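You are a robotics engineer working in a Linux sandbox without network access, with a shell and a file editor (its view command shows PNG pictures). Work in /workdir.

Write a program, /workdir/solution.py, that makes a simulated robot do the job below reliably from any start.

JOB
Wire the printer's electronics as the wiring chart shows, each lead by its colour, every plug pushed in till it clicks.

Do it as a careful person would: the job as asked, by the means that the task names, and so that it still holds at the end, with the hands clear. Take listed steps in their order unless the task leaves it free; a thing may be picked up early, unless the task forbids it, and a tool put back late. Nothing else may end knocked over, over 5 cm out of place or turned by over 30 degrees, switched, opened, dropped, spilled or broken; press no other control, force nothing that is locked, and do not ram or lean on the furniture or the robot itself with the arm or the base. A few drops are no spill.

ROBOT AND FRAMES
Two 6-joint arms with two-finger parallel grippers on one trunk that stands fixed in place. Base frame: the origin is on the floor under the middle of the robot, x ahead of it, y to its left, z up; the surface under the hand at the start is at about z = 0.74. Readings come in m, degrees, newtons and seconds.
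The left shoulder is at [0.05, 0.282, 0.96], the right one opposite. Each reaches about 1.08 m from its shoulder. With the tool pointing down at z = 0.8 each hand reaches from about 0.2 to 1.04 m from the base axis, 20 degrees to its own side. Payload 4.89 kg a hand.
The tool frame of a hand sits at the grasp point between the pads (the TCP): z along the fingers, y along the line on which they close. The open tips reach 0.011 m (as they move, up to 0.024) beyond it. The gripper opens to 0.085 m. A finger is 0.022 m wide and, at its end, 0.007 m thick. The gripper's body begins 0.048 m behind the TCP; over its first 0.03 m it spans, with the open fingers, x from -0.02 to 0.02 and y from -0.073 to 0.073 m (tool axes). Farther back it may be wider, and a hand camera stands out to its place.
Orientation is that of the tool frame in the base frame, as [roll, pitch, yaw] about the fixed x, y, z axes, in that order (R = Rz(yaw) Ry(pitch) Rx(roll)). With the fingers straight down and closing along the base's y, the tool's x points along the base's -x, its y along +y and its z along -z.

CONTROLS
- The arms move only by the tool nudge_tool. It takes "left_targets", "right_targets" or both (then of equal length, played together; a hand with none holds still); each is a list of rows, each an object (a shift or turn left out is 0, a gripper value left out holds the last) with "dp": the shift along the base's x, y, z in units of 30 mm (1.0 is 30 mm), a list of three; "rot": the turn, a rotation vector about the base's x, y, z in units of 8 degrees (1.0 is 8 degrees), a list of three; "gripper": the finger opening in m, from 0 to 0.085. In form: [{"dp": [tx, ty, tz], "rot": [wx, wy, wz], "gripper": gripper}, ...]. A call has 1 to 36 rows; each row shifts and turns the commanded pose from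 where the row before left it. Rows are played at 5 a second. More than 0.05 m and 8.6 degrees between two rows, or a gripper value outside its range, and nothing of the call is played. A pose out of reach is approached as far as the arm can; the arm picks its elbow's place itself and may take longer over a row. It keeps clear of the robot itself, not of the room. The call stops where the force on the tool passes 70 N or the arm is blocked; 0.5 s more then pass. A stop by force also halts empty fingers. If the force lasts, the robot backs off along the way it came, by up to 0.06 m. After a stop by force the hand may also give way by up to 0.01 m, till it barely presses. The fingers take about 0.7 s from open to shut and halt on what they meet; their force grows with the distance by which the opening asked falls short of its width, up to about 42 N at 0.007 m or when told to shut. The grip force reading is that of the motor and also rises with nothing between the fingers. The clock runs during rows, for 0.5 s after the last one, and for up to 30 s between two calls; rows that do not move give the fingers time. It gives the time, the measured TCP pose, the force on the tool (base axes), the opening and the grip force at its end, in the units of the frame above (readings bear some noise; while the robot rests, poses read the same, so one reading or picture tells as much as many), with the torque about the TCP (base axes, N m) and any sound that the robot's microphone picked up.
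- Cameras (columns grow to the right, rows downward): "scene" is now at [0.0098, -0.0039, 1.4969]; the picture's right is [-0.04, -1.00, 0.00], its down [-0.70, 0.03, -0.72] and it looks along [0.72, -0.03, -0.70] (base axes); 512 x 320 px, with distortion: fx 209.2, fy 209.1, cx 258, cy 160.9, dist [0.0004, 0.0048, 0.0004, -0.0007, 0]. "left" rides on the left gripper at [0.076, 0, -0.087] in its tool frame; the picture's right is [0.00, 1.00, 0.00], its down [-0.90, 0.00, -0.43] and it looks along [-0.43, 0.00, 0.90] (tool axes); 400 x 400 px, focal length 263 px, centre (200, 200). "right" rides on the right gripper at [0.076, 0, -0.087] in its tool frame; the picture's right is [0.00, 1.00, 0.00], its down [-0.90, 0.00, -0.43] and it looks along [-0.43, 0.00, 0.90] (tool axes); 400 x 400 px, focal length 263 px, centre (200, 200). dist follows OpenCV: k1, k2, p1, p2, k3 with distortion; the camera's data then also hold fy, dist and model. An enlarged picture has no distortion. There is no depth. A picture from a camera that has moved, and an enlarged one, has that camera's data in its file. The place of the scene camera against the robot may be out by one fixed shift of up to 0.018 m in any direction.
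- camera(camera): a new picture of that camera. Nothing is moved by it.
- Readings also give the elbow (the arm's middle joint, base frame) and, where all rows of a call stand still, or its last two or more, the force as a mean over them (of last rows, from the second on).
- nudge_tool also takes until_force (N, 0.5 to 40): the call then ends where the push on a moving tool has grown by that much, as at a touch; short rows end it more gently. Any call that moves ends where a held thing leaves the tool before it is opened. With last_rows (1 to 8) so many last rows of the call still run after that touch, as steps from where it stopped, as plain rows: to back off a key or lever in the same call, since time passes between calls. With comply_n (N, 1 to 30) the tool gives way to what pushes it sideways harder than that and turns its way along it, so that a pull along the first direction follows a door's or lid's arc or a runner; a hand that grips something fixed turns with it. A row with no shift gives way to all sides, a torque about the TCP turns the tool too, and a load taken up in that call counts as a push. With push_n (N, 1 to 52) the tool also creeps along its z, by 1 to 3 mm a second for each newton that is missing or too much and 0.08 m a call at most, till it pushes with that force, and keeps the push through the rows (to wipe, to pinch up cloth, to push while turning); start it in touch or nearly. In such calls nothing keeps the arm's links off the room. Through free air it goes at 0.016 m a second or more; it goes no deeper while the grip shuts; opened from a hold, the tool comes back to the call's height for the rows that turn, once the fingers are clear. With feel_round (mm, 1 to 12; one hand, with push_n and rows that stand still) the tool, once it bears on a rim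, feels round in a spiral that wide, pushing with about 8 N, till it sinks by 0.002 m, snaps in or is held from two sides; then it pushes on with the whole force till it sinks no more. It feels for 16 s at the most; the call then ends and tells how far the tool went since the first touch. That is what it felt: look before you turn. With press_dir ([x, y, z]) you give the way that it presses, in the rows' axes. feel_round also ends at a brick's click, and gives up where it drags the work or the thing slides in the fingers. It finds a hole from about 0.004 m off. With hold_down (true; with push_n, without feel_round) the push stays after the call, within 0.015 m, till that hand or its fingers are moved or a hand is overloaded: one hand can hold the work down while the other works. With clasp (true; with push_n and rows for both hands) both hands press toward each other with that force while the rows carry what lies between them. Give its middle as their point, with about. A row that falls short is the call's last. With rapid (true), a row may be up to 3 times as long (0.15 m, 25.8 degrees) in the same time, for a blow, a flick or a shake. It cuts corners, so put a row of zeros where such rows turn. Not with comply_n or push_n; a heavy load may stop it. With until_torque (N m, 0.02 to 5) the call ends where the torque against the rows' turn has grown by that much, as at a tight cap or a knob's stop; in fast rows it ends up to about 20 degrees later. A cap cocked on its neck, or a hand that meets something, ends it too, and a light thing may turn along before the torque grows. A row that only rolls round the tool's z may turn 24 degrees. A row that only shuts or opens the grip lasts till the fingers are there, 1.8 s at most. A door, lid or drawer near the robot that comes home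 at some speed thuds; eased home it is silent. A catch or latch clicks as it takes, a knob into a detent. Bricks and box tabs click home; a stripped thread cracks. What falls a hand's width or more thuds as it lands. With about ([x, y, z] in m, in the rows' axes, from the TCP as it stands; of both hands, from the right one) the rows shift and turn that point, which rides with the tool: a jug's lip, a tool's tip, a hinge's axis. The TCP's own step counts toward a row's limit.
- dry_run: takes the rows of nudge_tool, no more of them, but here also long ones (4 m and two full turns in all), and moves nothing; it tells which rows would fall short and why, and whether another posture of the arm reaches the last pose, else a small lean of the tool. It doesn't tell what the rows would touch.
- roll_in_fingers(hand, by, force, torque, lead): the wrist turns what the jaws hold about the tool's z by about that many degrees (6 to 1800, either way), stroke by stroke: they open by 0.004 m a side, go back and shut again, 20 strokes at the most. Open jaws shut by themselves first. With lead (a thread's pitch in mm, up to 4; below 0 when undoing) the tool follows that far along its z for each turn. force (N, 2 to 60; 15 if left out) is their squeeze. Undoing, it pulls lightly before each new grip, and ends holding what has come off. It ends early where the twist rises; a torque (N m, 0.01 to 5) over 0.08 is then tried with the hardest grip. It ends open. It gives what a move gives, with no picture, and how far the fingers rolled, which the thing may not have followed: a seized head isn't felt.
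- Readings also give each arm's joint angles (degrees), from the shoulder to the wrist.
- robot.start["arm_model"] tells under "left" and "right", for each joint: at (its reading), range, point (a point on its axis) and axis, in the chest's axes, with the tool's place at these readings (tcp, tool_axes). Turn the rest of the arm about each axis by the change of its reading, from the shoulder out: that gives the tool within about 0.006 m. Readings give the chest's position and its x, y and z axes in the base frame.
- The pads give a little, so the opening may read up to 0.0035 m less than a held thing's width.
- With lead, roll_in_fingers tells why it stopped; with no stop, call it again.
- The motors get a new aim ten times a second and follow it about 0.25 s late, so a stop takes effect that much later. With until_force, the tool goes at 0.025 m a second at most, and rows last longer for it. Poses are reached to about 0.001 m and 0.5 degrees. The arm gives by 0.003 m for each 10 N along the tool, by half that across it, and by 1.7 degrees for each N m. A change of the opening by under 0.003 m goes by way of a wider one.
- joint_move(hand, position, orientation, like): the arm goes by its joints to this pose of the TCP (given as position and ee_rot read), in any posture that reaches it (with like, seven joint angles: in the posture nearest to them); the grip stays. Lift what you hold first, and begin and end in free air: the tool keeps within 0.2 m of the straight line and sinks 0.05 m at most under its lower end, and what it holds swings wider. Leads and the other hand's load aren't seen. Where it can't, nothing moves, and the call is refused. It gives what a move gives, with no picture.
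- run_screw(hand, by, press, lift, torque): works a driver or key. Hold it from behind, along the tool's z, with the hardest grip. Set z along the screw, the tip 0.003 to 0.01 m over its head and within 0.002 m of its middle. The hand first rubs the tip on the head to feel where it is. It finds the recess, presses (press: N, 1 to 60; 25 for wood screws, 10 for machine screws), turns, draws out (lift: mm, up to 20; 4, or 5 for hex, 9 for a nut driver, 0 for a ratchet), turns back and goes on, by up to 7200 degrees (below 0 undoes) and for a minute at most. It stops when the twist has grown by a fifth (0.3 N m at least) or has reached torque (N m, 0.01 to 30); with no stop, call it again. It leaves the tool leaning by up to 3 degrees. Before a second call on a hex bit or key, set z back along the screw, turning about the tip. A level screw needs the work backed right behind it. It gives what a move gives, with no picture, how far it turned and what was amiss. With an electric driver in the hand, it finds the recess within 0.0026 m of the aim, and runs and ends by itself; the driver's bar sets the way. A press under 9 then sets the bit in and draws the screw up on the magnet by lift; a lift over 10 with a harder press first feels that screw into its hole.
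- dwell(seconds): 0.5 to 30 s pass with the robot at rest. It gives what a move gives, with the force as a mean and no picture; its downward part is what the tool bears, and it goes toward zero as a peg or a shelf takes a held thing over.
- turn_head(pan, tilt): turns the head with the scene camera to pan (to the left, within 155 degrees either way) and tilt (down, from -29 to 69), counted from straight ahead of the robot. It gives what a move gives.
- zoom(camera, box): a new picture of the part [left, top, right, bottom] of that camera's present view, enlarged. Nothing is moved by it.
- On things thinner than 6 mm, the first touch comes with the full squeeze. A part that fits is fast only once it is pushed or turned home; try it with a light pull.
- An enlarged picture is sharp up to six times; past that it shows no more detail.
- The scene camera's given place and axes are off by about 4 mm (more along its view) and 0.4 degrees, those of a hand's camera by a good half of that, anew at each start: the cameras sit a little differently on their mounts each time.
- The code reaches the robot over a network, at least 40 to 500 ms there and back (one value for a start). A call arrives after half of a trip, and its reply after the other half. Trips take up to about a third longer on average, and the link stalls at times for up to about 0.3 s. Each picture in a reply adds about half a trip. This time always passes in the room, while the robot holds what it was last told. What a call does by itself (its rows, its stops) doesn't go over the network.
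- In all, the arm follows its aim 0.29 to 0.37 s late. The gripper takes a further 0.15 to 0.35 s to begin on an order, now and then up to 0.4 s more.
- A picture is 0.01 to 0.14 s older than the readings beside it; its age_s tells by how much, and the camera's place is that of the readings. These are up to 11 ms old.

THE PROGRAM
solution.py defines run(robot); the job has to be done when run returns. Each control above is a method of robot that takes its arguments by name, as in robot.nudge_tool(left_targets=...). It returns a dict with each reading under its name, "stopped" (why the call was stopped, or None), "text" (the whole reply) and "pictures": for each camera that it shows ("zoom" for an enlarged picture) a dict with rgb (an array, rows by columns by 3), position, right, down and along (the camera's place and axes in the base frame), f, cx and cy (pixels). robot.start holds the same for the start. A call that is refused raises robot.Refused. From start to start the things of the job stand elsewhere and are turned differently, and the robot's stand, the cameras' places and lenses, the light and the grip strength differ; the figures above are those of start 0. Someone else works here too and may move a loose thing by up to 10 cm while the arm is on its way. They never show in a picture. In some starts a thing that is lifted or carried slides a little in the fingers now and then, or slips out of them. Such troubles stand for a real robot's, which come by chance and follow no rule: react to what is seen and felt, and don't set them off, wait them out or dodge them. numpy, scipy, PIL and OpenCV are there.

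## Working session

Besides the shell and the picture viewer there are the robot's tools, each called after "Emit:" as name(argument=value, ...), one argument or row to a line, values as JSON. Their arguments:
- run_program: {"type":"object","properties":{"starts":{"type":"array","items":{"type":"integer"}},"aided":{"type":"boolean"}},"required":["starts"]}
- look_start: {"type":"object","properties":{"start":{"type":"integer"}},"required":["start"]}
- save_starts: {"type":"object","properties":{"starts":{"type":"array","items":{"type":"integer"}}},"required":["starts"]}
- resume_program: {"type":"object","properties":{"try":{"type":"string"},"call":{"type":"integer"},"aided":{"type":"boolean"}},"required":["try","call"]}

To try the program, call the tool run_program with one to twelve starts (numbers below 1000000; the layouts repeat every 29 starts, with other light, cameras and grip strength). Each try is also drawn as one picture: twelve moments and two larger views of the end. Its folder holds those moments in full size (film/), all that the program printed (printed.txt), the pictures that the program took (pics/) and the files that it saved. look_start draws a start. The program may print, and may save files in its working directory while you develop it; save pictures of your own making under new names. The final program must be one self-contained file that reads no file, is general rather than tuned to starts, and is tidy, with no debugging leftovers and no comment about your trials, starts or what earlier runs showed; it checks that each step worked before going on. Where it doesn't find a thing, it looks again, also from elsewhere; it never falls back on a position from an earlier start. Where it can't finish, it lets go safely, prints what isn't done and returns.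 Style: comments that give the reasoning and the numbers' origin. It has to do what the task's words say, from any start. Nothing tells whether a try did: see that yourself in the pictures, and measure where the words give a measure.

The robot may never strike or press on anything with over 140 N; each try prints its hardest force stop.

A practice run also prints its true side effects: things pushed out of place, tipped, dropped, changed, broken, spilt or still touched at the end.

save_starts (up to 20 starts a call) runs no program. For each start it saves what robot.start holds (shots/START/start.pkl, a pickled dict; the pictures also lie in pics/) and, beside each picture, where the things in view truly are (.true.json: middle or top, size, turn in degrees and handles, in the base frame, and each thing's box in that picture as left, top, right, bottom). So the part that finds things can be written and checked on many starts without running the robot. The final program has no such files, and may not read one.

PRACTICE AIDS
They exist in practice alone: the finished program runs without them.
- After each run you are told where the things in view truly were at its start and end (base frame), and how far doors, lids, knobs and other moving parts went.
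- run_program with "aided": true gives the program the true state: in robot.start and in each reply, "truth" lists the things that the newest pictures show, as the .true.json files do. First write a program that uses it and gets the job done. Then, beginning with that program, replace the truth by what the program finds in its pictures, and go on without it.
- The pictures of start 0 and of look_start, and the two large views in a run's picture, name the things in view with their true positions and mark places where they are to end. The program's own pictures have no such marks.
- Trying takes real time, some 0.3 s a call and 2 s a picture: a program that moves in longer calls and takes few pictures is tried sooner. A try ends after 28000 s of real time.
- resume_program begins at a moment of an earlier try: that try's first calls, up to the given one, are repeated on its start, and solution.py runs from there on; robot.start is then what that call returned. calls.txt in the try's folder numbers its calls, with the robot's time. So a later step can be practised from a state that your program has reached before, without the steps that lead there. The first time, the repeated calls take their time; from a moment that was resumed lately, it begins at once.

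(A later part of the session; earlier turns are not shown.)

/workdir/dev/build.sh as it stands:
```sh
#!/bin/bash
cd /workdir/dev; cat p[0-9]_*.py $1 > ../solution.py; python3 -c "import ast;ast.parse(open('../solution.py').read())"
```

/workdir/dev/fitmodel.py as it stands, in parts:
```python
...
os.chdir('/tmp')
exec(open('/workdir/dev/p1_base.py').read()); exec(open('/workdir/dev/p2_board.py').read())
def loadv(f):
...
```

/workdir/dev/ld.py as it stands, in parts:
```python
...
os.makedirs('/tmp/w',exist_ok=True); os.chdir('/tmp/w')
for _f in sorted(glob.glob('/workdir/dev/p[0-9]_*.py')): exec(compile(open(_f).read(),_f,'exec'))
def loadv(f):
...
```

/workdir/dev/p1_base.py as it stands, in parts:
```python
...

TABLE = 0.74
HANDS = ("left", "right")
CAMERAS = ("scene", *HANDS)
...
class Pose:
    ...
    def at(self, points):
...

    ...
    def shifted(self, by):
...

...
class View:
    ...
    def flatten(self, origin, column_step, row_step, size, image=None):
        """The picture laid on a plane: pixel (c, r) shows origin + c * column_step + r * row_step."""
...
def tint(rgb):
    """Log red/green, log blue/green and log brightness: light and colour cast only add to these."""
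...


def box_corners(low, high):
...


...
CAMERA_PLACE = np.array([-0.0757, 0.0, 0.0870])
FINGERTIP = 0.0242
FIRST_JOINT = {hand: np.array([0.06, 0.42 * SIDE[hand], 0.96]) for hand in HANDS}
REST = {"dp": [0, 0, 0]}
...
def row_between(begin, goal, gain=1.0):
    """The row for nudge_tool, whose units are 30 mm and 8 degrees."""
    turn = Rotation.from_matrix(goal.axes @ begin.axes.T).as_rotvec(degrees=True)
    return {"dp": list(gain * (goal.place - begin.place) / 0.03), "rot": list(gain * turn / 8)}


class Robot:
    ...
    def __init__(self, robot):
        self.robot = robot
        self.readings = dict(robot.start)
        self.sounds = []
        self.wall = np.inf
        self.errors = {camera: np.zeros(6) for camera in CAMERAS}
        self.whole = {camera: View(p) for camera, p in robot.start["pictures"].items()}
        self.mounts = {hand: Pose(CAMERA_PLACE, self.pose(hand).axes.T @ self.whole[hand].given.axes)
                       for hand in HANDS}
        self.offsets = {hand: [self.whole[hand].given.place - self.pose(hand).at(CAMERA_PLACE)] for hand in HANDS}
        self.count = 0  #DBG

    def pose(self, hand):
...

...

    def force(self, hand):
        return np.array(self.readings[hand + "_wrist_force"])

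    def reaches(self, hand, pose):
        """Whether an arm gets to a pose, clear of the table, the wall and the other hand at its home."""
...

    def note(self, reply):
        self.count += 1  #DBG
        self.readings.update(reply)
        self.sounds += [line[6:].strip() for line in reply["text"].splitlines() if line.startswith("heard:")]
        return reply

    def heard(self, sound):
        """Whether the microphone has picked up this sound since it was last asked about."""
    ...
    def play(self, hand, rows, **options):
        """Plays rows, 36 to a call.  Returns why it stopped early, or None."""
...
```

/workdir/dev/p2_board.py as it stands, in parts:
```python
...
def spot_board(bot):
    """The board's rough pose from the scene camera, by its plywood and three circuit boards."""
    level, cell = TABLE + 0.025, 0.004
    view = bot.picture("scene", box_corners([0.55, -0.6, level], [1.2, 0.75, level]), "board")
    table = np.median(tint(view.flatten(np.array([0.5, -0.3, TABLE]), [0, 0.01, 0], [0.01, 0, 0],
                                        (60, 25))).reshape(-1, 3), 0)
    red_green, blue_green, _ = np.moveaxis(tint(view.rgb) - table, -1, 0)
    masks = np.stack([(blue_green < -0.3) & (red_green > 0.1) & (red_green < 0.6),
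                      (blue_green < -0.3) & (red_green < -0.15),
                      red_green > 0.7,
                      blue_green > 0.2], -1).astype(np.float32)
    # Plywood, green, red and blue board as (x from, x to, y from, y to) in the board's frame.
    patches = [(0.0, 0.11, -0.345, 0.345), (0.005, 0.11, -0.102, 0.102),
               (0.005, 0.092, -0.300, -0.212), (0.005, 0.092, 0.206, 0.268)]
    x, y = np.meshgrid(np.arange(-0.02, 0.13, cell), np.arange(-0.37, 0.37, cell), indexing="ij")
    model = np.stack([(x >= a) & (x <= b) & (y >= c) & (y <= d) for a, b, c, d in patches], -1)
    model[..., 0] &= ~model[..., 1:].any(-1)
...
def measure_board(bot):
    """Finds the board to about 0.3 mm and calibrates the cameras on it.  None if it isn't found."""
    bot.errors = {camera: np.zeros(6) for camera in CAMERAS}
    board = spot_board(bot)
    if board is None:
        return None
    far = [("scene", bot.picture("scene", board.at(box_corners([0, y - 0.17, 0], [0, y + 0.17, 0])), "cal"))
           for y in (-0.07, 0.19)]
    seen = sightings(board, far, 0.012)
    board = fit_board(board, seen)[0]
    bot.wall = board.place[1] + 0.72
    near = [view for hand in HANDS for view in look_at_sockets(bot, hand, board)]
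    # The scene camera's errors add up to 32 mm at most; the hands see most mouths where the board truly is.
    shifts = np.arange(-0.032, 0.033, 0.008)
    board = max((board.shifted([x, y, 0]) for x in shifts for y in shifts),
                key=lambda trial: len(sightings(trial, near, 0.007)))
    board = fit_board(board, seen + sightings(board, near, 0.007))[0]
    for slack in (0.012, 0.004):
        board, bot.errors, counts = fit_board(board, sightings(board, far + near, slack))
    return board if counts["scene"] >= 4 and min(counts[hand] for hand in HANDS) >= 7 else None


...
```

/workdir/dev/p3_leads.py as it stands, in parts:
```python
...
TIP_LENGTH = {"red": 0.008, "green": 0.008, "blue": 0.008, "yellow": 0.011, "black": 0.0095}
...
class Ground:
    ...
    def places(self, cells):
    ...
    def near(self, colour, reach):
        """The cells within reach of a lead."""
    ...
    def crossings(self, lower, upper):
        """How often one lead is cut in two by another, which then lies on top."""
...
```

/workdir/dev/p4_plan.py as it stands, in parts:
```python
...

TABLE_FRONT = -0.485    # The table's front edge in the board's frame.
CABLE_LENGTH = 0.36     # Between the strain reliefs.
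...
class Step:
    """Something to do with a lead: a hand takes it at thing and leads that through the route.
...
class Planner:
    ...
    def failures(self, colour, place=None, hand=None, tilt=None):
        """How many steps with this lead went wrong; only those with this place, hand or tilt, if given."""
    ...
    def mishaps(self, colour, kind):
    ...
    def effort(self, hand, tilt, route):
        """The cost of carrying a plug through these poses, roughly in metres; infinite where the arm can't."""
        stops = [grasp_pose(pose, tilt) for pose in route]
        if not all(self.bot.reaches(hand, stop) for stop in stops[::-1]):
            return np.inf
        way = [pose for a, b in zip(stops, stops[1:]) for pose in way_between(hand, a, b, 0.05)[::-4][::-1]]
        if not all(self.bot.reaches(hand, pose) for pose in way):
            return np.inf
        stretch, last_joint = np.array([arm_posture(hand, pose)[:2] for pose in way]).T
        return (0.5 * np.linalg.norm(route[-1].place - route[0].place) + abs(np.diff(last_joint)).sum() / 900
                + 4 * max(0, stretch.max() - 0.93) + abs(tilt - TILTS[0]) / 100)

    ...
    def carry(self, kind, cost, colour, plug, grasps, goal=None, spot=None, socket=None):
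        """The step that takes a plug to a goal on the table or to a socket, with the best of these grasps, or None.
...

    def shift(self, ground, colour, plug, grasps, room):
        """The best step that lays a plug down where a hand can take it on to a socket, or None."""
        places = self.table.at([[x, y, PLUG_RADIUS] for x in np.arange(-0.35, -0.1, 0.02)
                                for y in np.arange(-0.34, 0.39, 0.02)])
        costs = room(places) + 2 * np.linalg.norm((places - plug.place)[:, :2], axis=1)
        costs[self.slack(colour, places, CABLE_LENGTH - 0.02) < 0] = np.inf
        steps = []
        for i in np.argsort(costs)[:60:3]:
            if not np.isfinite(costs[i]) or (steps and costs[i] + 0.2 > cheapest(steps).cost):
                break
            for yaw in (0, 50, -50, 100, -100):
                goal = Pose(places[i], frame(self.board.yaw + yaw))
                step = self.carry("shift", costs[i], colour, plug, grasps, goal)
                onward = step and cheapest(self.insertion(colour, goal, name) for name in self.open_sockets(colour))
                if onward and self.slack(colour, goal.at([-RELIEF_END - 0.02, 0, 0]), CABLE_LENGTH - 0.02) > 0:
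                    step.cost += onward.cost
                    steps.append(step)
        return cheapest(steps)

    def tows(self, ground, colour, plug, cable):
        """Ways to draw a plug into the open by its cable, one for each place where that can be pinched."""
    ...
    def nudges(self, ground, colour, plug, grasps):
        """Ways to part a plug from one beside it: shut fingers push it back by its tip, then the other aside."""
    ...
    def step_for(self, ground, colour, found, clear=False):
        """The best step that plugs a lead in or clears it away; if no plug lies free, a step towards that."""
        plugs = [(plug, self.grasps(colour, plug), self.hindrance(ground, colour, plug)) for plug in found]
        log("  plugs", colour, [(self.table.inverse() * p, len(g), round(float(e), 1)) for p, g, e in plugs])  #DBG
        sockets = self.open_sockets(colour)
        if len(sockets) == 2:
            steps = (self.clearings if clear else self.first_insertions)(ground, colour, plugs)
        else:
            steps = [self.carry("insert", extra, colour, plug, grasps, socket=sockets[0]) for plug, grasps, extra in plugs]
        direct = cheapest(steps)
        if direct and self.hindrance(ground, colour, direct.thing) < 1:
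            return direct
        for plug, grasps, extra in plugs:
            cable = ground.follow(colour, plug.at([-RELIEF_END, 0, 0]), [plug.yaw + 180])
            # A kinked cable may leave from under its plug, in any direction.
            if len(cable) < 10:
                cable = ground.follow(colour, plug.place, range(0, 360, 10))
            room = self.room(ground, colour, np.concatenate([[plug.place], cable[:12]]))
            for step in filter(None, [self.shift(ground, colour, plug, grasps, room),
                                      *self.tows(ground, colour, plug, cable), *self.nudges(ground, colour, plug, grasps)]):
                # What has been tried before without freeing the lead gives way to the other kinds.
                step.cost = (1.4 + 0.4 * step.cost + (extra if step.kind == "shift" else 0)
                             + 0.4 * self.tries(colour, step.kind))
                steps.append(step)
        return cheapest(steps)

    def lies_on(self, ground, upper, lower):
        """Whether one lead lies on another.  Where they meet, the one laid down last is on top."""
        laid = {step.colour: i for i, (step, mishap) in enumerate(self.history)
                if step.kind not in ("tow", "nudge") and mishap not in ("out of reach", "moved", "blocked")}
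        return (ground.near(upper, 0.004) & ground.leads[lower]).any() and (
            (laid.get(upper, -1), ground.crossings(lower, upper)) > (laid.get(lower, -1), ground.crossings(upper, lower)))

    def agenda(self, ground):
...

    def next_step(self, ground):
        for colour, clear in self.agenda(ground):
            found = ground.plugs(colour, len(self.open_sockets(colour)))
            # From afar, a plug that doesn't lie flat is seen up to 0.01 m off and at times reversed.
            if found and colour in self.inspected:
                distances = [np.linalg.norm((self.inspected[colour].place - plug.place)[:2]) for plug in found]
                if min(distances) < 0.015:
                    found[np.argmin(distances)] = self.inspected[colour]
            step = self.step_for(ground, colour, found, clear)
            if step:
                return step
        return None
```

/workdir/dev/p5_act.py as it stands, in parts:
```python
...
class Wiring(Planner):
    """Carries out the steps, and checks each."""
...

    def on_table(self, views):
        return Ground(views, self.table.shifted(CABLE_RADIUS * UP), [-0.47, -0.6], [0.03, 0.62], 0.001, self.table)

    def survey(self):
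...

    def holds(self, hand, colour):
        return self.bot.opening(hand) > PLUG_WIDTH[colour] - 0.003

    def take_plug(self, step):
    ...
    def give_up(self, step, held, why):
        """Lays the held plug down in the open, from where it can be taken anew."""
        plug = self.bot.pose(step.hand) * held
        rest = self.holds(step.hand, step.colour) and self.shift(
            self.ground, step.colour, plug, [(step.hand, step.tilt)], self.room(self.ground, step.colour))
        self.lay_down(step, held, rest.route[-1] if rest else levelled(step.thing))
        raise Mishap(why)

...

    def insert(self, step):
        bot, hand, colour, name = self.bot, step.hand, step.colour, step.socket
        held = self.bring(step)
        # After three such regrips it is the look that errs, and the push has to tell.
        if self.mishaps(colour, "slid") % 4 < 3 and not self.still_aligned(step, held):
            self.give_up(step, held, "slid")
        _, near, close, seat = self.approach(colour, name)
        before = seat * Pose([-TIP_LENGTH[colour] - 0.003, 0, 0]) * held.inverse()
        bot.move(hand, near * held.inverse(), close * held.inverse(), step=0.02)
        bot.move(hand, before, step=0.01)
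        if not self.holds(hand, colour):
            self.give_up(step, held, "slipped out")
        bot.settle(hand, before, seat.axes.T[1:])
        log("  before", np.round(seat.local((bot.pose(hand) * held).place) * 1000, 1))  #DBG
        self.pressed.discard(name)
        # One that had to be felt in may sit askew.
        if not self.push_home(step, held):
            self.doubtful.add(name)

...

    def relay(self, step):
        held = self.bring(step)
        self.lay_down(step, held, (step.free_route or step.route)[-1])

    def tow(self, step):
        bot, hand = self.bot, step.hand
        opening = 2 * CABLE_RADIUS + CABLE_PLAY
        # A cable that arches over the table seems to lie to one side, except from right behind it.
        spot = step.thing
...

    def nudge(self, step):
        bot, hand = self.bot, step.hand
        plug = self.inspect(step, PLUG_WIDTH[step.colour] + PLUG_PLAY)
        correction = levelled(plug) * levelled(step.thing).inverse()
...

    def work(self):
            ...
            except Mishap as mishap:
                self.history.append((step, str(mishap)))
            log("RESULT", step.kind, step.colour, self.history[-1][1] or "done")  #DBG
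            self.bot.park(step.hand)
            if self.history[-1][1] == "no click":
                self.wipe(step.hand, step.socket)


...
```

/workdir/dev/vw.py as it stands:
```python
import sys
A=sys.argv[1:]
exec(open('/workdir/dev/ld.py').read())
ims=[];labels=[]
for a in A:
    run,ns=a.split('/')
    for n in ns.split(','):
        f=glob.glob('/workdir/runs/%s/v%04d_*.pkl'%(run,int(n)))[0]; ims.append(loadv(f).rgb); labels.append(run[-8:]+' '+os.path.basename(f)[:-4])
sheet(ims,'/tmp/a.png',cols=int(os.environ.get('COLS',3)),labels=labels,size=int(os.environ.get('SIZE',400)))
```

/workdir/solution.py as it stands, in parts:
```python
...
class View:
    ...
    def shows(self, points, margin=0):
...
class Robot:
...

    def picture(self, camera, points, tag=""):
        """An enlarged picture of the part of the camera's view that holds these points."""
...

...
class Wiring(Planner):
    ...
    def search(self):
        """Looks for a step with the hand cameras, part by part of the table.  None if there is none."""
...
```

```bash
cd /workdir/dev; awk '/^STEP #257 /,/^RESULT/' ../runs/029_start104/log.txt | cut -c1-200; grep -c thud ../runs/0[12]*/log.txt | grep -v ":0"; COLS=4 SIZE=330 python3 vw.py 029_start104/266,268,256,278
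```

```text
STEP #257 insert black right 20 cost 1.01 thing [-0.0946 -0.3020 0.0061 | 59.7 0.0 0.0] goal HEAT over [-0.3156 -0.0756 0.4301 | 45.0 0.0 0.0] cpu 1.5
   #258 t=628.4 right 12 [0.6064 -0.1917 0.8333 | 59.5 20.0 -0.0] F [0.  0.2 0.3] open 0.0201  
   #259 picture right pre [0, 75, 155, 231] 
   #260 t=630.5 right 3 [0.6737 -0.2311 0.8208 | 59.5 20.0 0.1] F [-0.6 -0.2 -0.2] open 0.0201  
   #261 picture right pre [107, 76, 283, 252] 
  fits [([0.6812 -0.2227 0.7463 | 61.0 0.5 12.2], 0.973), ([0.6812 -0.2227 0.7463 | 61.1 0.6 12.3], 0.972)]
  seen [0.0003 -0.0012 0.0000 | 1.5 0.0 0.0] [('black', 0.98, 1.0, 0), ('black', 0.97, 1.0, 0)] TRUE ['[0.7 0.5 0. ] y1 t90 z[0.74, 0.752]']
   #262 t=633.1 right 3 [0.6769 -0.2317 0.7809 | 61.0 20.0 0.0] F [-0.5  0.3 -0.4] open 0.0201  
   #263 t=635.0 right 6 [0.6758 -0.2311 0.7678 | 61.0 20.0 0.0] F [ 0.7  0.5 -0.5] open 0.0201 {'until_force': 5} 
   #264 t=636.8 right 3 [0.6758 -0.2311 0.7677 | 61.0 20.0 0.0] F [ 0.1 -0.1 -0.3] open 0.012  
  gripped [0.6812 -0.2227 0.7460 | 61.0 0.0 0.0] 0.012 above 0.0005
   #265 t=654.7 right 16 [0.6373 -0.2634 1.1863 | 0.3 40.0 -0.0] F [ 0.5 -0.3 -1.7] open 0.012 {'until_force': 4} 
   #266 t=658.8 right 17 [0.4529 -0.0044 1.1931 | 44.8 20.0 -0.3] F [0.3 0.  0.6] open 0.012  
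   #268 t=668.7 right 23 [0.6037 0.1596 0.8723 | 0.1 19.9 -0.1] F [ 0.4 -0.3 -0.6] open 0.0113  
   #269 picture right held [154, 190, 240, 276] 
  held TRUE ['[ 1.6 -0.6 -3.6] y0 t95 z[0.839, 0.855]']
  edge black -2.6 0.38
   #270 t=670.0 right 2 [0.5751 0.1590 0.8718 | 0.1 19.9 -0.1] F [ 0.4 -0.5  0.1] open 0.0113  
   #271 picture right held [154, 190, 240, 276] 
  held TRUE ['[ 1.2  0.  -3.1] y0 t95 z[0.839, 0.855]']
  edge black -2.8 0.25
   #272 t=671.6 right 4 [0.5501 0.1258 0.8468 | 0.1 20.0 -0.0] F [0.2 0.6 0.3] open 0.0002  ['heard: thud', 'stopped in row 4 (right hand): the held thing left the tool; the commanded pose is now the 
   #273 t=673.4 right 5 [0.5361 0.1002 0.7803 | 0.1 20.0 0.1] F [ 1.1  0.2 -0.4] open 0.0002  
   #274 t=675.3 right 6 [0.5347 0.1009 0.7668 | -0.4 20.0 0.1] F [ 0.6 -0.3  0.1] open 0.0002 {'until_force': 3} 
   #275 t=677.0 right 3 [0.5347 0.1009 0.7667 | -0.4 20.0 0.1] F [-0.9  0.8  0.1] open 0.0197  
RESULT insert black slid
../runs/012_start0/log.txt:1
../runs/014_start6/log.txt:1
../runs/017_start1/log.txt:8
../runs/017_start18/log.txt:2
../runs/019_start34/log.txt:1
../runs/020_start44/log.txt:1
../runs/025_start74/log.txt:1
../runs/029_start104/log.txt:1Traceback (most recent call last):
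  File "/workdir/dev/vw.py", line 8, in <module>
    f=glob.glob('/workdir/runs/%s/v%04d_*.pkl'%(run,int(n)))[0]; ims.append(loadv(f).rgb); labels.append(run[-8:]+' '+os.path.basename(f)[:-4])
      ~~~~~~~~~~~~~~~~~~~~~~~~~~~~~~~~~~~~~~~~~~~~~~~~~~~~~~^^^
IndexError: list index out of range
```

View /tmp/a.png

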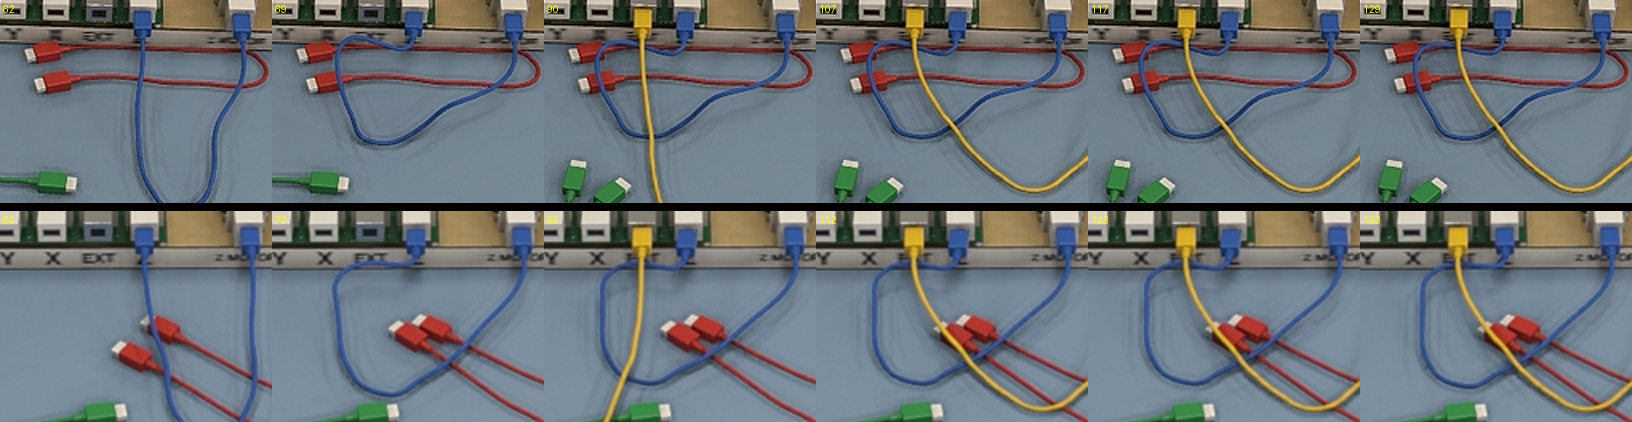

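```bash
cd /workdir/dev; sed -n '1,6p;262,280p' ../runs/029_start104/calls.txt | cut -c1-260; cat > final.py <<'E'
import glob, re
src = open('head.txt').read() + "".join(open(f).read() for f in sorted(glob.glob('p[0-9]_*.py')))
src = "".join(l for l in src.splitlines(True) if not l.rstrip().endswith('#DBG'))
src = src.replace(', tag=""', '')
src = re.sub(r',\s*"(board|cal|chart|survey|search|pre|held)"\)', ')', src)
src = re.sub(r'\n\n\n(    (def |# ))', r'\n\n\1', src)
open('../solution.py', 'w').write(src)
compile(src, 'solution.py', 'exec')
print(len(src.splitlines()), 'lines')
for i, l in enumerate(src.splitlines(), 1):
    if len(l) > 120 or re.search(r'DBG|\blog\(|keep\(|truth|pickle|\btime\b\.', l): print(i, len(l), l)
E
cat > head.txt <<'E'
"""Wires the printer's electronics as the chart shows.

The robot finds the board, calibrates its three cameras on the sockets' mouths and reads the colour of
each lead from the chart.  Then it goes round a loop: survey the table, choose one step, carry it out
and check it.  A step plugs in one end of a lead, or frees a plug that can't be taken as it lies.  A plug
counts as in once it is heard to click and is seen in its socket; a step that fails is planned anew from
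fresh pictures.  Lengths are in metres and angles in degrees.
"""
E
python3 final.py
```

```text
1 2.7 s nudge_tool
2 6.2 s nudge_tool
3 6.3 s zoom
4 7.0 s zoom
5 7.2 s zoom
6 10.2 s nudge_tool
262 633.1 s nudge_tool
263 635.0 s nudge_tool
264 636.8 s nudge_tool
265 654.7 s nudge_tool
266 658.8 s nudge_tool
267 663.4 s dwell
268 668.7 s nudge_tool
269 668.8 s zoom
270 670.0 s nudge_tool
271 670.1 s zoom
272 671.6 s nudge_tool
273 673.4 s nudge_tool
274 675.3 s nudge_tool
275 677.0 s nudge_tool
276 678.4 s nudge_tool
277 682.9 s nudge_tool
278 683.0 s zoom
279 683.1 s zoom
280 687.5 s nudge_tool
1634 lines
139 50     logs = np.log(np.asarray(rgb, np.float32) + 4)
311 122         """Lifts the hand clear of the leads and takes it home; the fingers open wide, so that they take nothing along."""
562 121         strip = view.flatten(edge + across * (half - 0.0022) - 25 * cell * upward, across * cell, upward * cell, (7, 51))
1125 123                 steps += filter(None, (self.carry("clear", costs[i] + extra, colour, plug, grasps, lines[i], places[i, -1])
1195 124             steps += [Step("nudge", 2 + 3 * crowded + lane / 50 + tilt / 50 + self.failures(colour, plug.place, hand, tilt),
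1217 123             steps = [self.carry("insert", extra, colour, plug, grasps, socket=sockets[0]) for plug, grasps, extra in plugs]
1228 124                                       *self.tows(ground, colour, plug, cable), *self.nudges(ground, colour, plug, grasps)]):
1240 122             (laid.get(upper, -1), ground.crossings(lower, upper)) > (laid.get(lower, -1), ground.crossings(upper, lower)))
1261 124                 repeats = sum(step.kind == "clear" and step.colour == colour for step, mishap in self.history if not mishap)
1302 128         areas = [np.concatenate([box_corners([-0.44, y - 0.22, 0], [0, y + 0.22, 0]), [[0, y - 0.1, 0.06], [0, y + 0.1, 0.06]]])
1477 126         bot.play(hand, [{"dp": list(inward * 0.002 / 0.03)}] * int((TIP_LENGTH[step.colour] + 0.011) / 0.002), until_force=18)
1491 121         """Strokes down a socket's face and away from it with the shut fingers, in case a cable lies across the mouth."""
```

```bash
cd /workdir/dev; python3 - <<'E'
def sub(f,a,b,n=1):
    s=open(f).read(); assert s.count(a)==n,(f,a,s.count(a)); open(f,'w').write(s.replace(a,b))
f='p1_base.py'
sub(f,'''"""Lifts the hand clear of the leads and takes it home; the fingers open wide, so that they take nothing along."""''',
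 '''"""Lifts the hand clear of the leads and takes it home, the fingers wide so that they take nothing along."""''')
sub(f,'''TABLE = 0.74
''','''TABLE = 0.74  # The table top's height, as the task gives it.
''')
sub(f,'''FIRST_JOINT = {hand''','''# Where each arm's upright first axis stands, from robot.start["arm_model"].
FIRST_JOINT = {hand''')
sub(f,'''    """The row for nudge_tool, whose units are 30 mm and 8 degrees."""''','''    """The row for nudge_tool, whose units are 30 mm and 8 degrees; gain is the part of the way it goes."""''')
sub(f,'''        self.offsets = {hand: [self.whole[hand].given.place - self.pose(hand).at(CAMERA_PLACE)] for hand in HANDS}
''','''        self.offsets = {hand: [self.whole[hand].given.place - self.pose(hand).at(CAMERA_PLACE)]
                        for hand in HANDS}
''')
sub(f,'''    def force(self, hand):
        return np.array(self.readings[hand + "_wrist_force"])

''','''    def force(self, hand):  #DBG
        return np.array(self.readings[hand + "_wrist_force"])  #DBG
''')
sub(f,'''    def note(self, reply):
''','''    def note(self, reply):
        """Keeps a reply's readings and sounds."""
''')
f='p2_board.py'
sub(f,'''    bot.wall = board.place[1] + 0.72
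''','''    # The wall on the left stands 0.72 m from the board's middle.
    bot.wall = board.place[1] + 0.72
''')
sub(f,'''    red_green, blue_green, _ = np.moveaxis(tint(view.rgb) - table, -1, 0)
''','''    red_green, blue_green, _ = np.moveaxis(tint(view.rgb) - table, -1, 0)
    # The limits lie about halfway between the tints of these surfaces.
''')
f='p3_leads.py'
sub(f,'''        strip = view.flatten(edge + across * (half - 0.0022) - 25 * cell * upward, across * cell, upward * cell, (7, 51))
''','''        corner = edge + across * (half - 0.0022) - 25 * cell * upward
        strip = view.flatten(corner, across * cell, upward * cell, (7, 51))
''')
f='p4_plan.py'
sub(f,'''TABLE_FRONT = -0.485 ''','''# Steps are compared by costs, which are rough weights and no measurements: a metre of travel counts
# about 0.5, and a likely failure about 2.
TABLE_FRONT = -0.485 ''')
sub(f,'''                steps += filter(None, (self.carry("clear", costs[i] + extra, colour, plug, grasps, lines[i], places[i, -1])
                                       for plug, grasps, extra in plugs))
''','''                steps += filter(None, (self.carry("clear", costs[i] + extra, colour, plug, grasps, lines[i],
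                                                  spot=places[i, -1]) for plug, grasps, extra in plugs))
''')
sub(f,'''            steps += [Step("nudge", 2 + 3 * crowded + lane / 50 + tilt / 50 + self.failures(colour, plug.place, hand, tilt),
                           colour, plug, hand, tilt, route)
''','''            cost = 2 + 3 * crowded + lane / 50
            steps += [Step("nudge", cost + tilt / 50 + self.failures(colour, plug.place, hand, tilt),
                           colour, plug, hand, tilt, route)
''')
sub(f,'''            steps = [self.carry("insert", extra, colour, plug, grasps, socket=sockets[0]) for plug, grasps, extra in plugs]
''','''            steps = [self.carry("insert", extra, colour, plug, grasps, socket=sockets[0])
                     for plug, grasps, extra in plugs]
''')
sub(f,'''            for step in filter(None, [self.shift(ground, colour, plug, grasps, room),
                                      *self.tows(ground, colour, plug, cable), *self.nudges(ground, colour, plug, grasps)]):
''','''            for step in filter(None, [self.shift(ground, colour, plug, grasps, room),
                                      *self.tows(ground, colour, plug, cable),
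                                      *self.nudges(ground, colour, plug, grasps)]):
''')
sub(f,'''        return (ground.near(upper, 0.004) & ground.leads[lower]).any() and (
            (laid.get(upper, -1), ground.crossings(lower, upper)) > (laid.get(lower, -1), ground.crossings(upper, lower)))
''','''        if not (ground.near(upper, 0.004) & ground.leads[lower]).any():
            return False
        return ((laid.get(upper, -1), ground.crossings(lower, upper))
                > (laid.get(lower, -1), ground.crossings(upper, lower)))
''')
sub(f,'''                repeats = sum(step.kind == "clear" and step.colour == colour for step, mishap in self.history if not mishap)
''','''                repeats = sum((step.kind, step.colour, mishap) == ("clear", colour, None)
                              for step, mishap in self.history)
''')
sub(f,'''        """The cost of carrying a plug through these poses, roughly in metres; infinite where the arm can't."""''',
 '''        """The cost of carrying a plug through these poses; infinite where the arm can't."""''')
sub(f,'''    def next_step(self, ground):
''','''    def next_step(self, ground):
        """The first step that the agenda and this view of the table allow, or None."""
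''')
f='p5_act.py'
sub(f,'''        areas = [np.concatenate([box_corners([-0.44, y - 0.22, 0], [0, y + 0.22, 0]), [[0, y - 0.1, 0.06], [0, y + 0.1, 0.06]]])
                 for y in (-0.22, 0.25)]
''','''        # Two enlarged halves, each with its sockets, give about a pixel to the millimetre.
        areas = [np.concatenate([box_corners([-0.44, y - 0.22, 0], [0, y + 0.22, 0]),
                                 [[0, y - 0.1, 0.06], [0, y + 0.1, 0.06]]]) for y in (-0.22, 0.25)]
''')
sub(f,'''        bot.play(hand, [{"dp": list(inward * 0.002 / 0.03)}] * int((TIP_LENGTH[step.colour] + 0.011) / 0.002), until_force=18)
''','''        row = row_between(self.board, self.board.shifted(0.002 * inward))
        bot.play(hand, [row] * int((TIP_LENGTH[step.colour] + 0.011) / 0.002), until_force=18)
''')
sub(f,'''"""Strokes down a socket's face and away from it with the shut fingers, in case a cable lies across the mouth."""''',
 '''"""Strokes down a socket's face and away with the shut fingers, in case a cable lies across the mouth."""''')
sub(f,'''    def insert(self, step):
''','''    def insert(self, step):
        """Brings a plug before its socket, lines it up and pushes it home."""
''')
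sub(f,'''    def relay(self, step):
''','''    def relay(self, step):
        """Lays a plug, or its whole lead, down at the end of the step's route."""
''')
sub(f,'''    def tow(self, step):
''','''    def tow(self, step):
        """Pinches a cable and draws it along, so that its plug follows."""
''')
sub(f,'''    def nudge(self, step):
''','''    def nudge(self, step):
        """Pushes a plug and its neighbour apart with the shut fingers."""
''')
sub(f,'''    def holds(self, hand, colour):
''','''    def holds(self, hand, colour):
        """Whether the shut fingers have a plug between them; the pads give by up to 3 mm."""
''')
sub(f,'''    def on_table(self, views):
''','''    def on_table(self, views):
        """The views laid on the whole table in front of the board."""
''')
sub(f,'''                self.history.append((step, str(mishap)))
''','''                self.history.append((step, str(mishap)))
                print(f"The {step.kind} step of the {step.colour} lead failed ({mishap}).")
            if self.bot.heard("thud"):
                print(f"Something fell while the {step.colour} lead was handled.")
''')
E
python3 final.py; python3 - <<'E'
import ast,re
src=open('/workdir/solution.py').read(); t=ast.parse(src)
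names=[n.name for n in ast.walk(t) if isinstance(n,(ast.FunctionDef,ast.ClassDef))]+[x.id for n in t.body if isinstance(n,ast.Assign) for tg in n.targets for x in ast.walk(tg) if isinstance(x,ast.Name)]+[a.asname or a.name for n in t.body if isinstance(n,(ast.Import,ast.ImportFrom)) for a in n.names]
for n in names:
    if len(re.findall(r'\b%s\b'%n,src))<2: print('unused',n)
for fn in ast.walk(t):
    if isinstance(fn,ast.FunctionDef):
        st={x.id for x in ast.walk(fn) if isinstance(x,ast.Name) and isinstance(x.ctx,ast.Store)}|{a.arg for a in fn.args.args}
        ld={x.id for x in ast.walk(fn) if isinstance(x,ast.Name) and isinstance(x.ctx,ast.Load)}
        if st-ld-{'_','self'}: print(fn.name, st-ld-{'_','self'})
import builtins,symtable
g={}; exec(src,g)
def walk(tb):
    for s in tb.get_symbols():
        if s.is_global() and s.is_referenced() and s.get_name() not in g and not hasattr(builtins,s.get_name()): print('undefined',s.get_name())
    for c in tb.get_children(): walk(c)
walk(symtable.symtable(src,'s','exec'))
E
sed -n '1,30p;205,245p' ../solution.py; sed -n '/^    def push_home/,$p' ../solution.py
```

```text
1657 lines
139 50     logs = np.log(np.asarray(rgb, np.float32) + 4)
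unused run
unused __mul__
shift {'ground'}
undefined hand
"""Wires the printer's electronics as the chart shows.

The robot finds the board, calibrates its three cameras on the sockets' mouths and reads the colour of
each lead from the chart.  Then it goes round a loop: survey the table, choose one step, carry it out
and check it.  A step plugs in one end of a lead, or frees a plug that can't be taken as it lies.  A plug
counts as in once it is heard to click and is seen in its socket; a step that fails is planned anew from
fresh pictures.  Lengths are in metres and angles in degrees.
"""
from dataclasses import dataclass
from functools import cache

import cv2
import numpy as np
from scipy import ndimage
from scipy.optimize import least_squares
from scipy.spatial.transform import Rotation

TABLE = 0.74  # The table top's height, as the task gives it.
HANDS = ("left", "right")
CAMERAS = ("scene", *HANDS)
SIDE = {"left": 1, "right": -1}
OTHER = {"left": "right", "right": "left"}
UP = np.array([0.0, 0.0, 1.0])

# The board's frame: origin in the mouth of the controller's middle socket, x into the
# sockets, y to the left.  Its dimensions were triangulated with the hand cameras.
MOUTH_HEIGHT = 0.044
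SOCKET_Y = {"Y MOTOR": 0.300, "RELAY": 0.235, "X MOTOR": 0.170, "HEAT": 0.080, "Y": 0.040,
            "X": 0.0, "EXT": -0.040, "Z": -0.080, "Z MOTOR": -0.170, "EXTRUDER": -0.255}
WHITE_SOCKETS = ("Y MOTOR", "X MOTOR", "Y", "X", "Z", "Z MOTOR")
        self.errors = {camera: np.zeros(6) for camera in CAMERAS}
        self.whole = {camera: View(p) for camera, p in robot.start["pictures"].items()}
        self.mounts = {hand: Pose(CAMERA_PLACE, self.pose(hand).axes.T @ self.whole[hand].given.axes)
                       for hand in HANDS}
        self.offsets = {hand: [self.whole[hand].given.place - self.pose(hand).at(CAMERA_PLACE)]
                        for hand in HANDS}

    def pose(self, hand):
        tool = Rotation.from_euler("xyz", self.readings[hand + "_ee_rot"], degrees=True)
        return Pose(self.readings[hand + "_position"], tool.as_matrix() @ TOOL_AXES)

    def opening(self, hand):
        return self.readings[hand + "_opening"]

    def reaches(self, hand, pose):
        """Whether an arm gets to a pose, clear of the table, the wall and the other hand at its home."""
        stretch, last_joint, forearm = arm_posture(hand, pose)
        arm = np.concatenate([np.linspace(FIRST_JOINT[hand], forearm, 8), pose.at([[0, 0, 0], [0, 0, 0.24]])])
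        apart = np.linalg.norm((arm - self.HOME[OTHER[hand]].place)[:, :2], axis=1).min()
        return (0.35 < stretch < 0.98 and abs(last_joint) < 170 and apart > 0.2
                and forearm[1] < self.wall - 0.07 and forearm[2] > TABLE + 0.1)

    def note(self, reply):
        """Keeps a reply's readings and sounds."""
        self.readings.update(reply)
        self.sounds += [line[6:].strip() for line in reply["text"].splitlines() if line.startswith("heard:")]
        return reply

    def heard(self, sound):
        """Whether the microphone has picked up this sound since it was last asked about."""
        found = any(sound in line for line in self.sounds)
        self.sounds = [line for line in self.sounds if sound not in line]
        return found

    def play(self, hand, rows, **options):
        """Plays rows, 36 to a call.  Returns why it stopped early, or None."""
        for first in range(0, len(rows), 36):
            try:
                reply = self.note(self.robot.nudge_tool(**{hand + "_targets": rows[first:first + 36]}, **options))
            except self.robot.Refused as refusal:
                return str(refusal)
    def push_home(self, step, held, latched=False):
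        """Pushes the held plug into its socket till it clicks, and lets go.  Returns whether it went in at once.

        A plug that is latched already doesn't click again."""
        bot, hand, inward = self.bot, step.hand, self.board.axes[:, 0]
        bot.heard("snap")
        # A plug slides in against 8 to 10 N, so at 18 N it is home or has missed the mouth.
        row = row_between(self.board, self.board.shifted(0.002 * inward))
        bot.play(hand, [row] * int((TIP_LENGTH[step.colour] + 0.011) / 0.002), until_force=18)
        clicked = at_once = bot.heard("snap") or latched
        if not clicked and self.holds(hand, step.colour):
            bot.play(hand, [REST] * 2, push_n=20, feel_round=4, press_dir=list(inward))
            clicked = bot.heard("snap")
        if not clicked:
            bot.move(hand, bot.pose(hand).shifted(-0.03 * inward), step=0.004)
            bot.move(hand, raised(bot.pose(hand) * held) * held.inverse())
            self.give_up(step, held, "no click")
        self.release(hand, step.colour)
        self.plugged.add(step.socket)
        return at_once

    def wipe(self, hand, name):
        """Strokes down a socket's face and away with the shut fingers, in case a cable lies across the mouth."""
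        bot, mouth = self.bot, socket_pose(self.board, name)
        # The fingers are 22 mm wide; 2 mm from the face, no 4 mm cable slips by them.
        stops = [-0.013, 0, 0.066], [-0.013, 0, 0.03], [-0.013, 0, -0.022], [-0.07, 0, -0.022]
        for tilt in sorted(TILTS):
            above, top, *stroke = (mouth * Pose(stop, frame(0, tilt)) * Pose(FINGERTIP * UP) for stop in stops)
            if bot.reaches(hand, above) and bot.move(hand, above, top, opening=0, step=0.03):
                bot.settle(hand, top)
                bot.move(hand, *stroke, step=0.005, until_force=4)
                break
        bot.park(hand)

    def insert(self, step):
        """Brings a plug before its socket, lines it up and pushes it home."""
        bot, hand, colour, name = self.bot, step.hand, step.colour, step.socket
        held = self.bring(step)
        # After three such regrips it is the look that errs, and the push has to tell.
        if self.mishaps(colour, "slid") % 4 < 3 and not self.still_aligned(step, held):
            self.give_up(step, held, "slid")
        _, near, close, seat = self.approach(colour, name)
        before = seat * Pose([-TIP_LENGTH[colour] - 0.003, 0, 0]) * held.inverse()
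        bot.move(hand, near * held.inverse(), close * held.inverse(), step=0.02)
        bot.move(hand, before, step=0.01)
        if not self.holds(hand, colour):
            self.give_up(step, held, "slipped out")
        bot.settle(hand, before, seat.axes.T[1:])
        self.pressed.discard(name)
        # One that had to be felt in may sit askew.
        if not self.push_home(step, held):
            self.doubtful.add(name)

    def press(self, step):
        """Grips a plug in its socket and pushes it home again; a socket found empty is open again."""
        bot, hand, colour, name = self.bot, step.hand, step.colour, step.socket
        self.doubtful.add(name)
        self.pressed.add(name)
        grasp = grasp_pose(self.seat(name), step.tilt)
        bot.move(hand, grasp.shifted(0.07 * UP), opening=PLUG_WIDTH[colour] + PLUG_PLAY)
        if self.lower(hand, grasp, 3) > 0.006:
            raise Mishap("blocked")
        bot.settle(hand, grasp, grasp.axes.T[1:2])
        self.doubtful.discard(name)
        self.plugged.discard(name)
        bot.grip(hand, 0)
        if not self.holds(hand, colour):
            self.release(hand, colour)
            raise Mishap("fallen out")
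        # The grip itself may unlatch a plug that sits askew.
        self.push_home(step, bot.pose(hand).inverse() * self.seat(name), latched=not bot.heard("pop"))

    # Other steps.

    def relay(self, step):
        """Lays a plug, or its whole lead, down at the end of the step's route."""
        held = self.bring(step)
        self.lay_down(step, held, (step.free_route or step.route)[-1])

    def tow(self, step):
        """Pinches a cable and draws it along, so that its plug follows."""
        bot, hand = self.bot, step.hand
        opening = 2 * CABLE_RADIUS + CABLE_PLAY
        # A cable that arches over the table seems to lie to one side, except from right behind it.
        spot = step.thing
        for _ in range(3):
            expected = spot
            spot = self.look(hand, look_pose(expected, step.tilt), expected, opening).cable_at(step.colour, expected)
            if spot is None or not self.can_pinch(hand, spot, step.tilt, opening - 0.004):
                raise Mishap("moved")
            if np.linalg.norm(spot.place - expected.place) < 0.005:
                break
        self.inspected.pop(step.colour, None)
        # The cable is so thin that the fingers have to stand on the table.
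        if self.lower(hand, grasp_pose(spot, step.tilt, CABLE_RADIUS).shifted(-0.002 * UP), 2) > 0.005:
            raise Mishap("blocked")
        why = "missed"
        if bot.grip(hand, 0) > 0.0005:
            now = bot.pose(hand)
            there = now.shifted(step.route[0].place - step.thing.place)
            drawn = bot.move(hand, now.shifted(0.025 * UP), there.shifted(0.025 * UP), there.shifted(0.004 * UP),
                             step=0.015, **self.guard(step.colour))
            why = None if drawn else "caught"
        bot.grip(hand, opening)
        if why:
            raise Mishap(why)

    def nudge(self, step):
        """Pushes a plug and its neighbour apart with the shut fingers."""
        bot, hand = self.bot, step.hand
        plug = self.inspect(step, PLUG_WIDTH[step.colour] + PLUG_PLAY)
        correction = levelled(plug) * levelled(step.thing).inverse()
        begin, *onward = (grasp_pose(correction * pose, step.tilt) for pose in step.route)
        if not self.gets_to(hand, 0, begin, *onward):
            raise Mishap("out of reach")
        bot.move(hand, begin.shifted(0.05 * UP))
        bot.grip(hand, 0)
        if self.lower(hand, begin, 2) > 0.003:
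            raise Mishap("blocked")
        del self.inspected[step.colour]
        if not bot.move(hand, *onward, step=0.005, until_force=4):
            bot.move(hand, begin, step=0.005, until_force=4)
            raise Mishap("blocked")

    def work(self):
        """Goes on till all is plugged in and seen to be; 75 steps are five times what that takes."""
        actions = {"insert": self.insert, "press": self.press, "tow": self.tow, "nudge": self.nudge}
        for _ in range(75):
            unseen = self.survey()
            # A pop is a plug leaving its catch; it may still sit in the socket.
            if self.bot.heard("pop"):
                self.doubtful, self.pressed = set(self.plugged), set()
            all_in = len(self.plugged) == len(SOCKET_Y)
            suspects = (unseen - self.pressed) | (self.doubtful if all_in else set())
            if suspects:
                step = self.pressing(min(suspects, key=SOCKET_Y.get))
            else:
                step = None if all_in else self.next_step(self.ground) or self.search()
            if step is None:
                return
            try:
                actions.get(step.kind, self.relay)(step)
                self.history.append((step, None))
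            except Mishap as mishap:
                self.history.append((step, str(mishap)))
                print(f"The {step.kind} step of the {step.colour} lead failed ({mishap}).")
            if self.bot.heard("thud"):
                print(f"Something fell while the {step.colour} lead was handled.")
            self.bot.park(step.hand)
            if self.history[-1][1] == "no click":
                self.wipe(step.hand, step.socket)


def run(robot):
    bot = Robot(robot)
    for hand in HANDS:
        bot.park(hand)
    # Where the board or the chart isn't made out, the head looks again in other directions.
    for pan in (None, 0, 20, -20):
        if pan is not None:
            bot.turn_head(pan, 42)
        board = measure_board(bot)
        chart = board and read_chart(bot, board)
        if chart:
            break
    else:
        print("Not done: the sockets or the chart could not be made out, and no lead is plugged in.")
        return
    wiring = Wiring(bot, board, chart)
    wiring.work()
    missing = [f"{colour} lead to {name}" for name, colour in wiring.colours.items()
               if name not in wiring.plugged - wiring.doubtful]
    print("Not done: " + ", ".join(missing) + "." if missing else "All ten plugs have clicked in.")
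```

```bash
cd /workdir/dev; sed -i 's/def shift(self, ground, colour, plug, grasps, room)/def shift(self, colour, plug, grasps, room)/; s/self.shift(ground, colour, plug, grasps, room)/self.shift(colour, plug, grasps, room)/' p4_plan.py; python3 - <<'E'
f='p5_act.py'; s=open(f).read()
a='''            self.ground, step.colour, plug, [(step.hand, step.tilt)], self.room'''
assert s.count(a)==1
open(f,'w').write(s.replace(a,'''            step.colour, plug, [(step.hand, step.tilt)], self.room'''))
E
grep -n "\.shift(\|def shift(" -A1 p*.py; python3 final.py; python3 - <<'E'
import dis,builtins,types
src=open('/workdir/solution.py').read(); g={}; c=compile(src,'s','exec'); exec(c,g)
def walk(co):
    for i in dis.get_instructions(co):
        if i.opname=='LOAD_GLOBAL' and i.argval not in g and not hasattr(builtins,i.argval): print('undefined',co.co_name,i.argval)
    for k in co.co_consts:
        if isinstance(k,types.CodeType): walk(k)
walk(c); print('checked')
E
cat > sab7.py <<'E'
_mb = measure_board
_calls = []
def measure_board(bot):
    _calls.append(1)
    return None if len(_calls) < 3 else _mb(bot)
_sa = Wiring.still_aligned
def _s(self, step, held):
    ok = _sa(self, step, held)
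    if len(self.plugged) in (3,) and not self.mishaps(step.colour, "slid"): return False
    return ok
Wiring.still_aligned = _s
_ph = Wiring.push_home
def _p(self, step, held, latched=False):
    r = _ph(self, step, held, latched)
    if step.kind == "insert" and len(self.plugged) == 7: self.bot.sounds.append("pop")
    return r
Wiring.push_home = _p
E
./build.sh sab7.py
```

```text
p4_plan.py:305:    def shift(self, colour, plug, grasps, room):
p4_plan.py-306-        """The best step that lays a plug down where a hand can take it on to a socket, or None."""
--
p4_plan.py:406:            for step in filter(None, [self.shift(colour, plug, grasps, room),
p4_plan.py-407-                                      *self.tows(ground, colour, plug, cable),
--
p5_act.py:156:        rest = self.holds(step.hand, step.colour) and self.shift(
p5_act.py-157-            step.colour, plug, [(step.hand, step.tilt)], self.room(self.ground, step.colour))
1657 lines
139 50     logs = np.log(np.asarray(rgb, np.float32) + 4)
checked
```

Emit:
run_program(
  starts=[124],
  aided=true,
)

```text
start 124: the program ran to its end; ended at 868 s after 390 calls; force stops 0; side effects: none; picture: runs/030_start124/film.png
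truly, at the start (base frame, m): red lead middle [0.768, -0.111, 0.743]; red plug middle [0.782, 0.003, 0.746], turned -17.0 degrees; red plug middle [0.82, -0.009, 0.746], turned -17.0 degrees; green lead middle [0.682, 0.152, 0.743]; green plug middle [0.648, 0.085, 0.746], turned 164.0 degrees; green plug middle [0.687, 0.074, 0.746], turned 164.0 degrees; blue lead middle [0.852, 0.253, 0.743]; blue plug middle [0.823, 0.147, 0.746], turned 164.0 degrees; blue plug middle [0.862, 0.137, 0.746], turned 164.0 degrees; yellow lead middle [0.718, 0.322, 0.743]; yellow plug middle [0.675, 0.214, 0.746], turned 168.0 degrees; yellow plug middle [0.714, 0.206, 0.746], turned 168.0 degrees; black lead middle [0.617, -0.141, 0.743]; black plug middle [0.608, -0.026, 0.746], turned -5.0 degrees; black plug middle [0.648, -0.03, 0.746], turned -5.0 degrees
truly, at the end (base frame, m): red lead middle [0.759, 0.167, 0.761]; red plug middle [0.862, 0.25, 0.784], turned -90.0 degrees; red plug middle [0.862, 0.08, 0.784], turned -90.0 degrees; green lead middle [0.799, 0.251, 0.758]; green plug middle [0.862, 0.38, 0.784], turned -90.0 degrees; green plug middle [0.862, 0.12, 0.784], turned -90.0 degrees; blue lead middle [0.769, -0.06, 0.763]; blue plug middle [0.862, -0.09, 0.784], turned -90.0 degrees; blue plug middle [0.862, 0.0, 0.784], turned -90.0 degrees; yellow lead middle [0.778, -0.067, 0.769]; yellow plug middle [0.864, 0.04, 0.784], turned -90.0 degrees; yellow plug middle [0.864, -0.175, 0.784], turned -90.0 degrees; black lead middle [0.771, 0.237, 0.763]; black plug middle [0.863, 0.16, 0.784], turned -90.0 degrees; black plug middle [0.863, 0.315, 0.784], turned -90.0 degrees
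The insert step of the yellow lead failed (slid).
The insert step of the yellow lead failed (on its side).
All ten plugs have clicked in.
```

```bash
cd /workdir/dev; ./show.sh -q ../runs/030_* | cut -c1-150; python3 final.py; mkdir -p old6; cp p*.py head.txt ../solution.py old6/; md5sum ../solution.py; grep -n "open(\|import " ../solution.py
```

```text
== ../runs/030_start124
#144 insert yellow r20 EXTRUDER -> slid
#161 insert yellow r20 EXTRUDER (p0 r55) w11.9 roll-40.0 -> on its side
#175 insert yellow l30 EXTRUDER (p-15 r20)
 steps 23 t 868.3
1657 lines
139 50     logs = np.log(np.asarray(rgb, np.float32) + 4)
e525ece015747dd102fda92dd1f6fca6  ../solution.py
9:from dataclasses import dataclass
10:from functools import cache
12:import cv2
13:import numpy as np
14:from scipy import ndimage
15:from scipy.optimize import least_squares
16:from scipy.spatial.transform import Rotation
```

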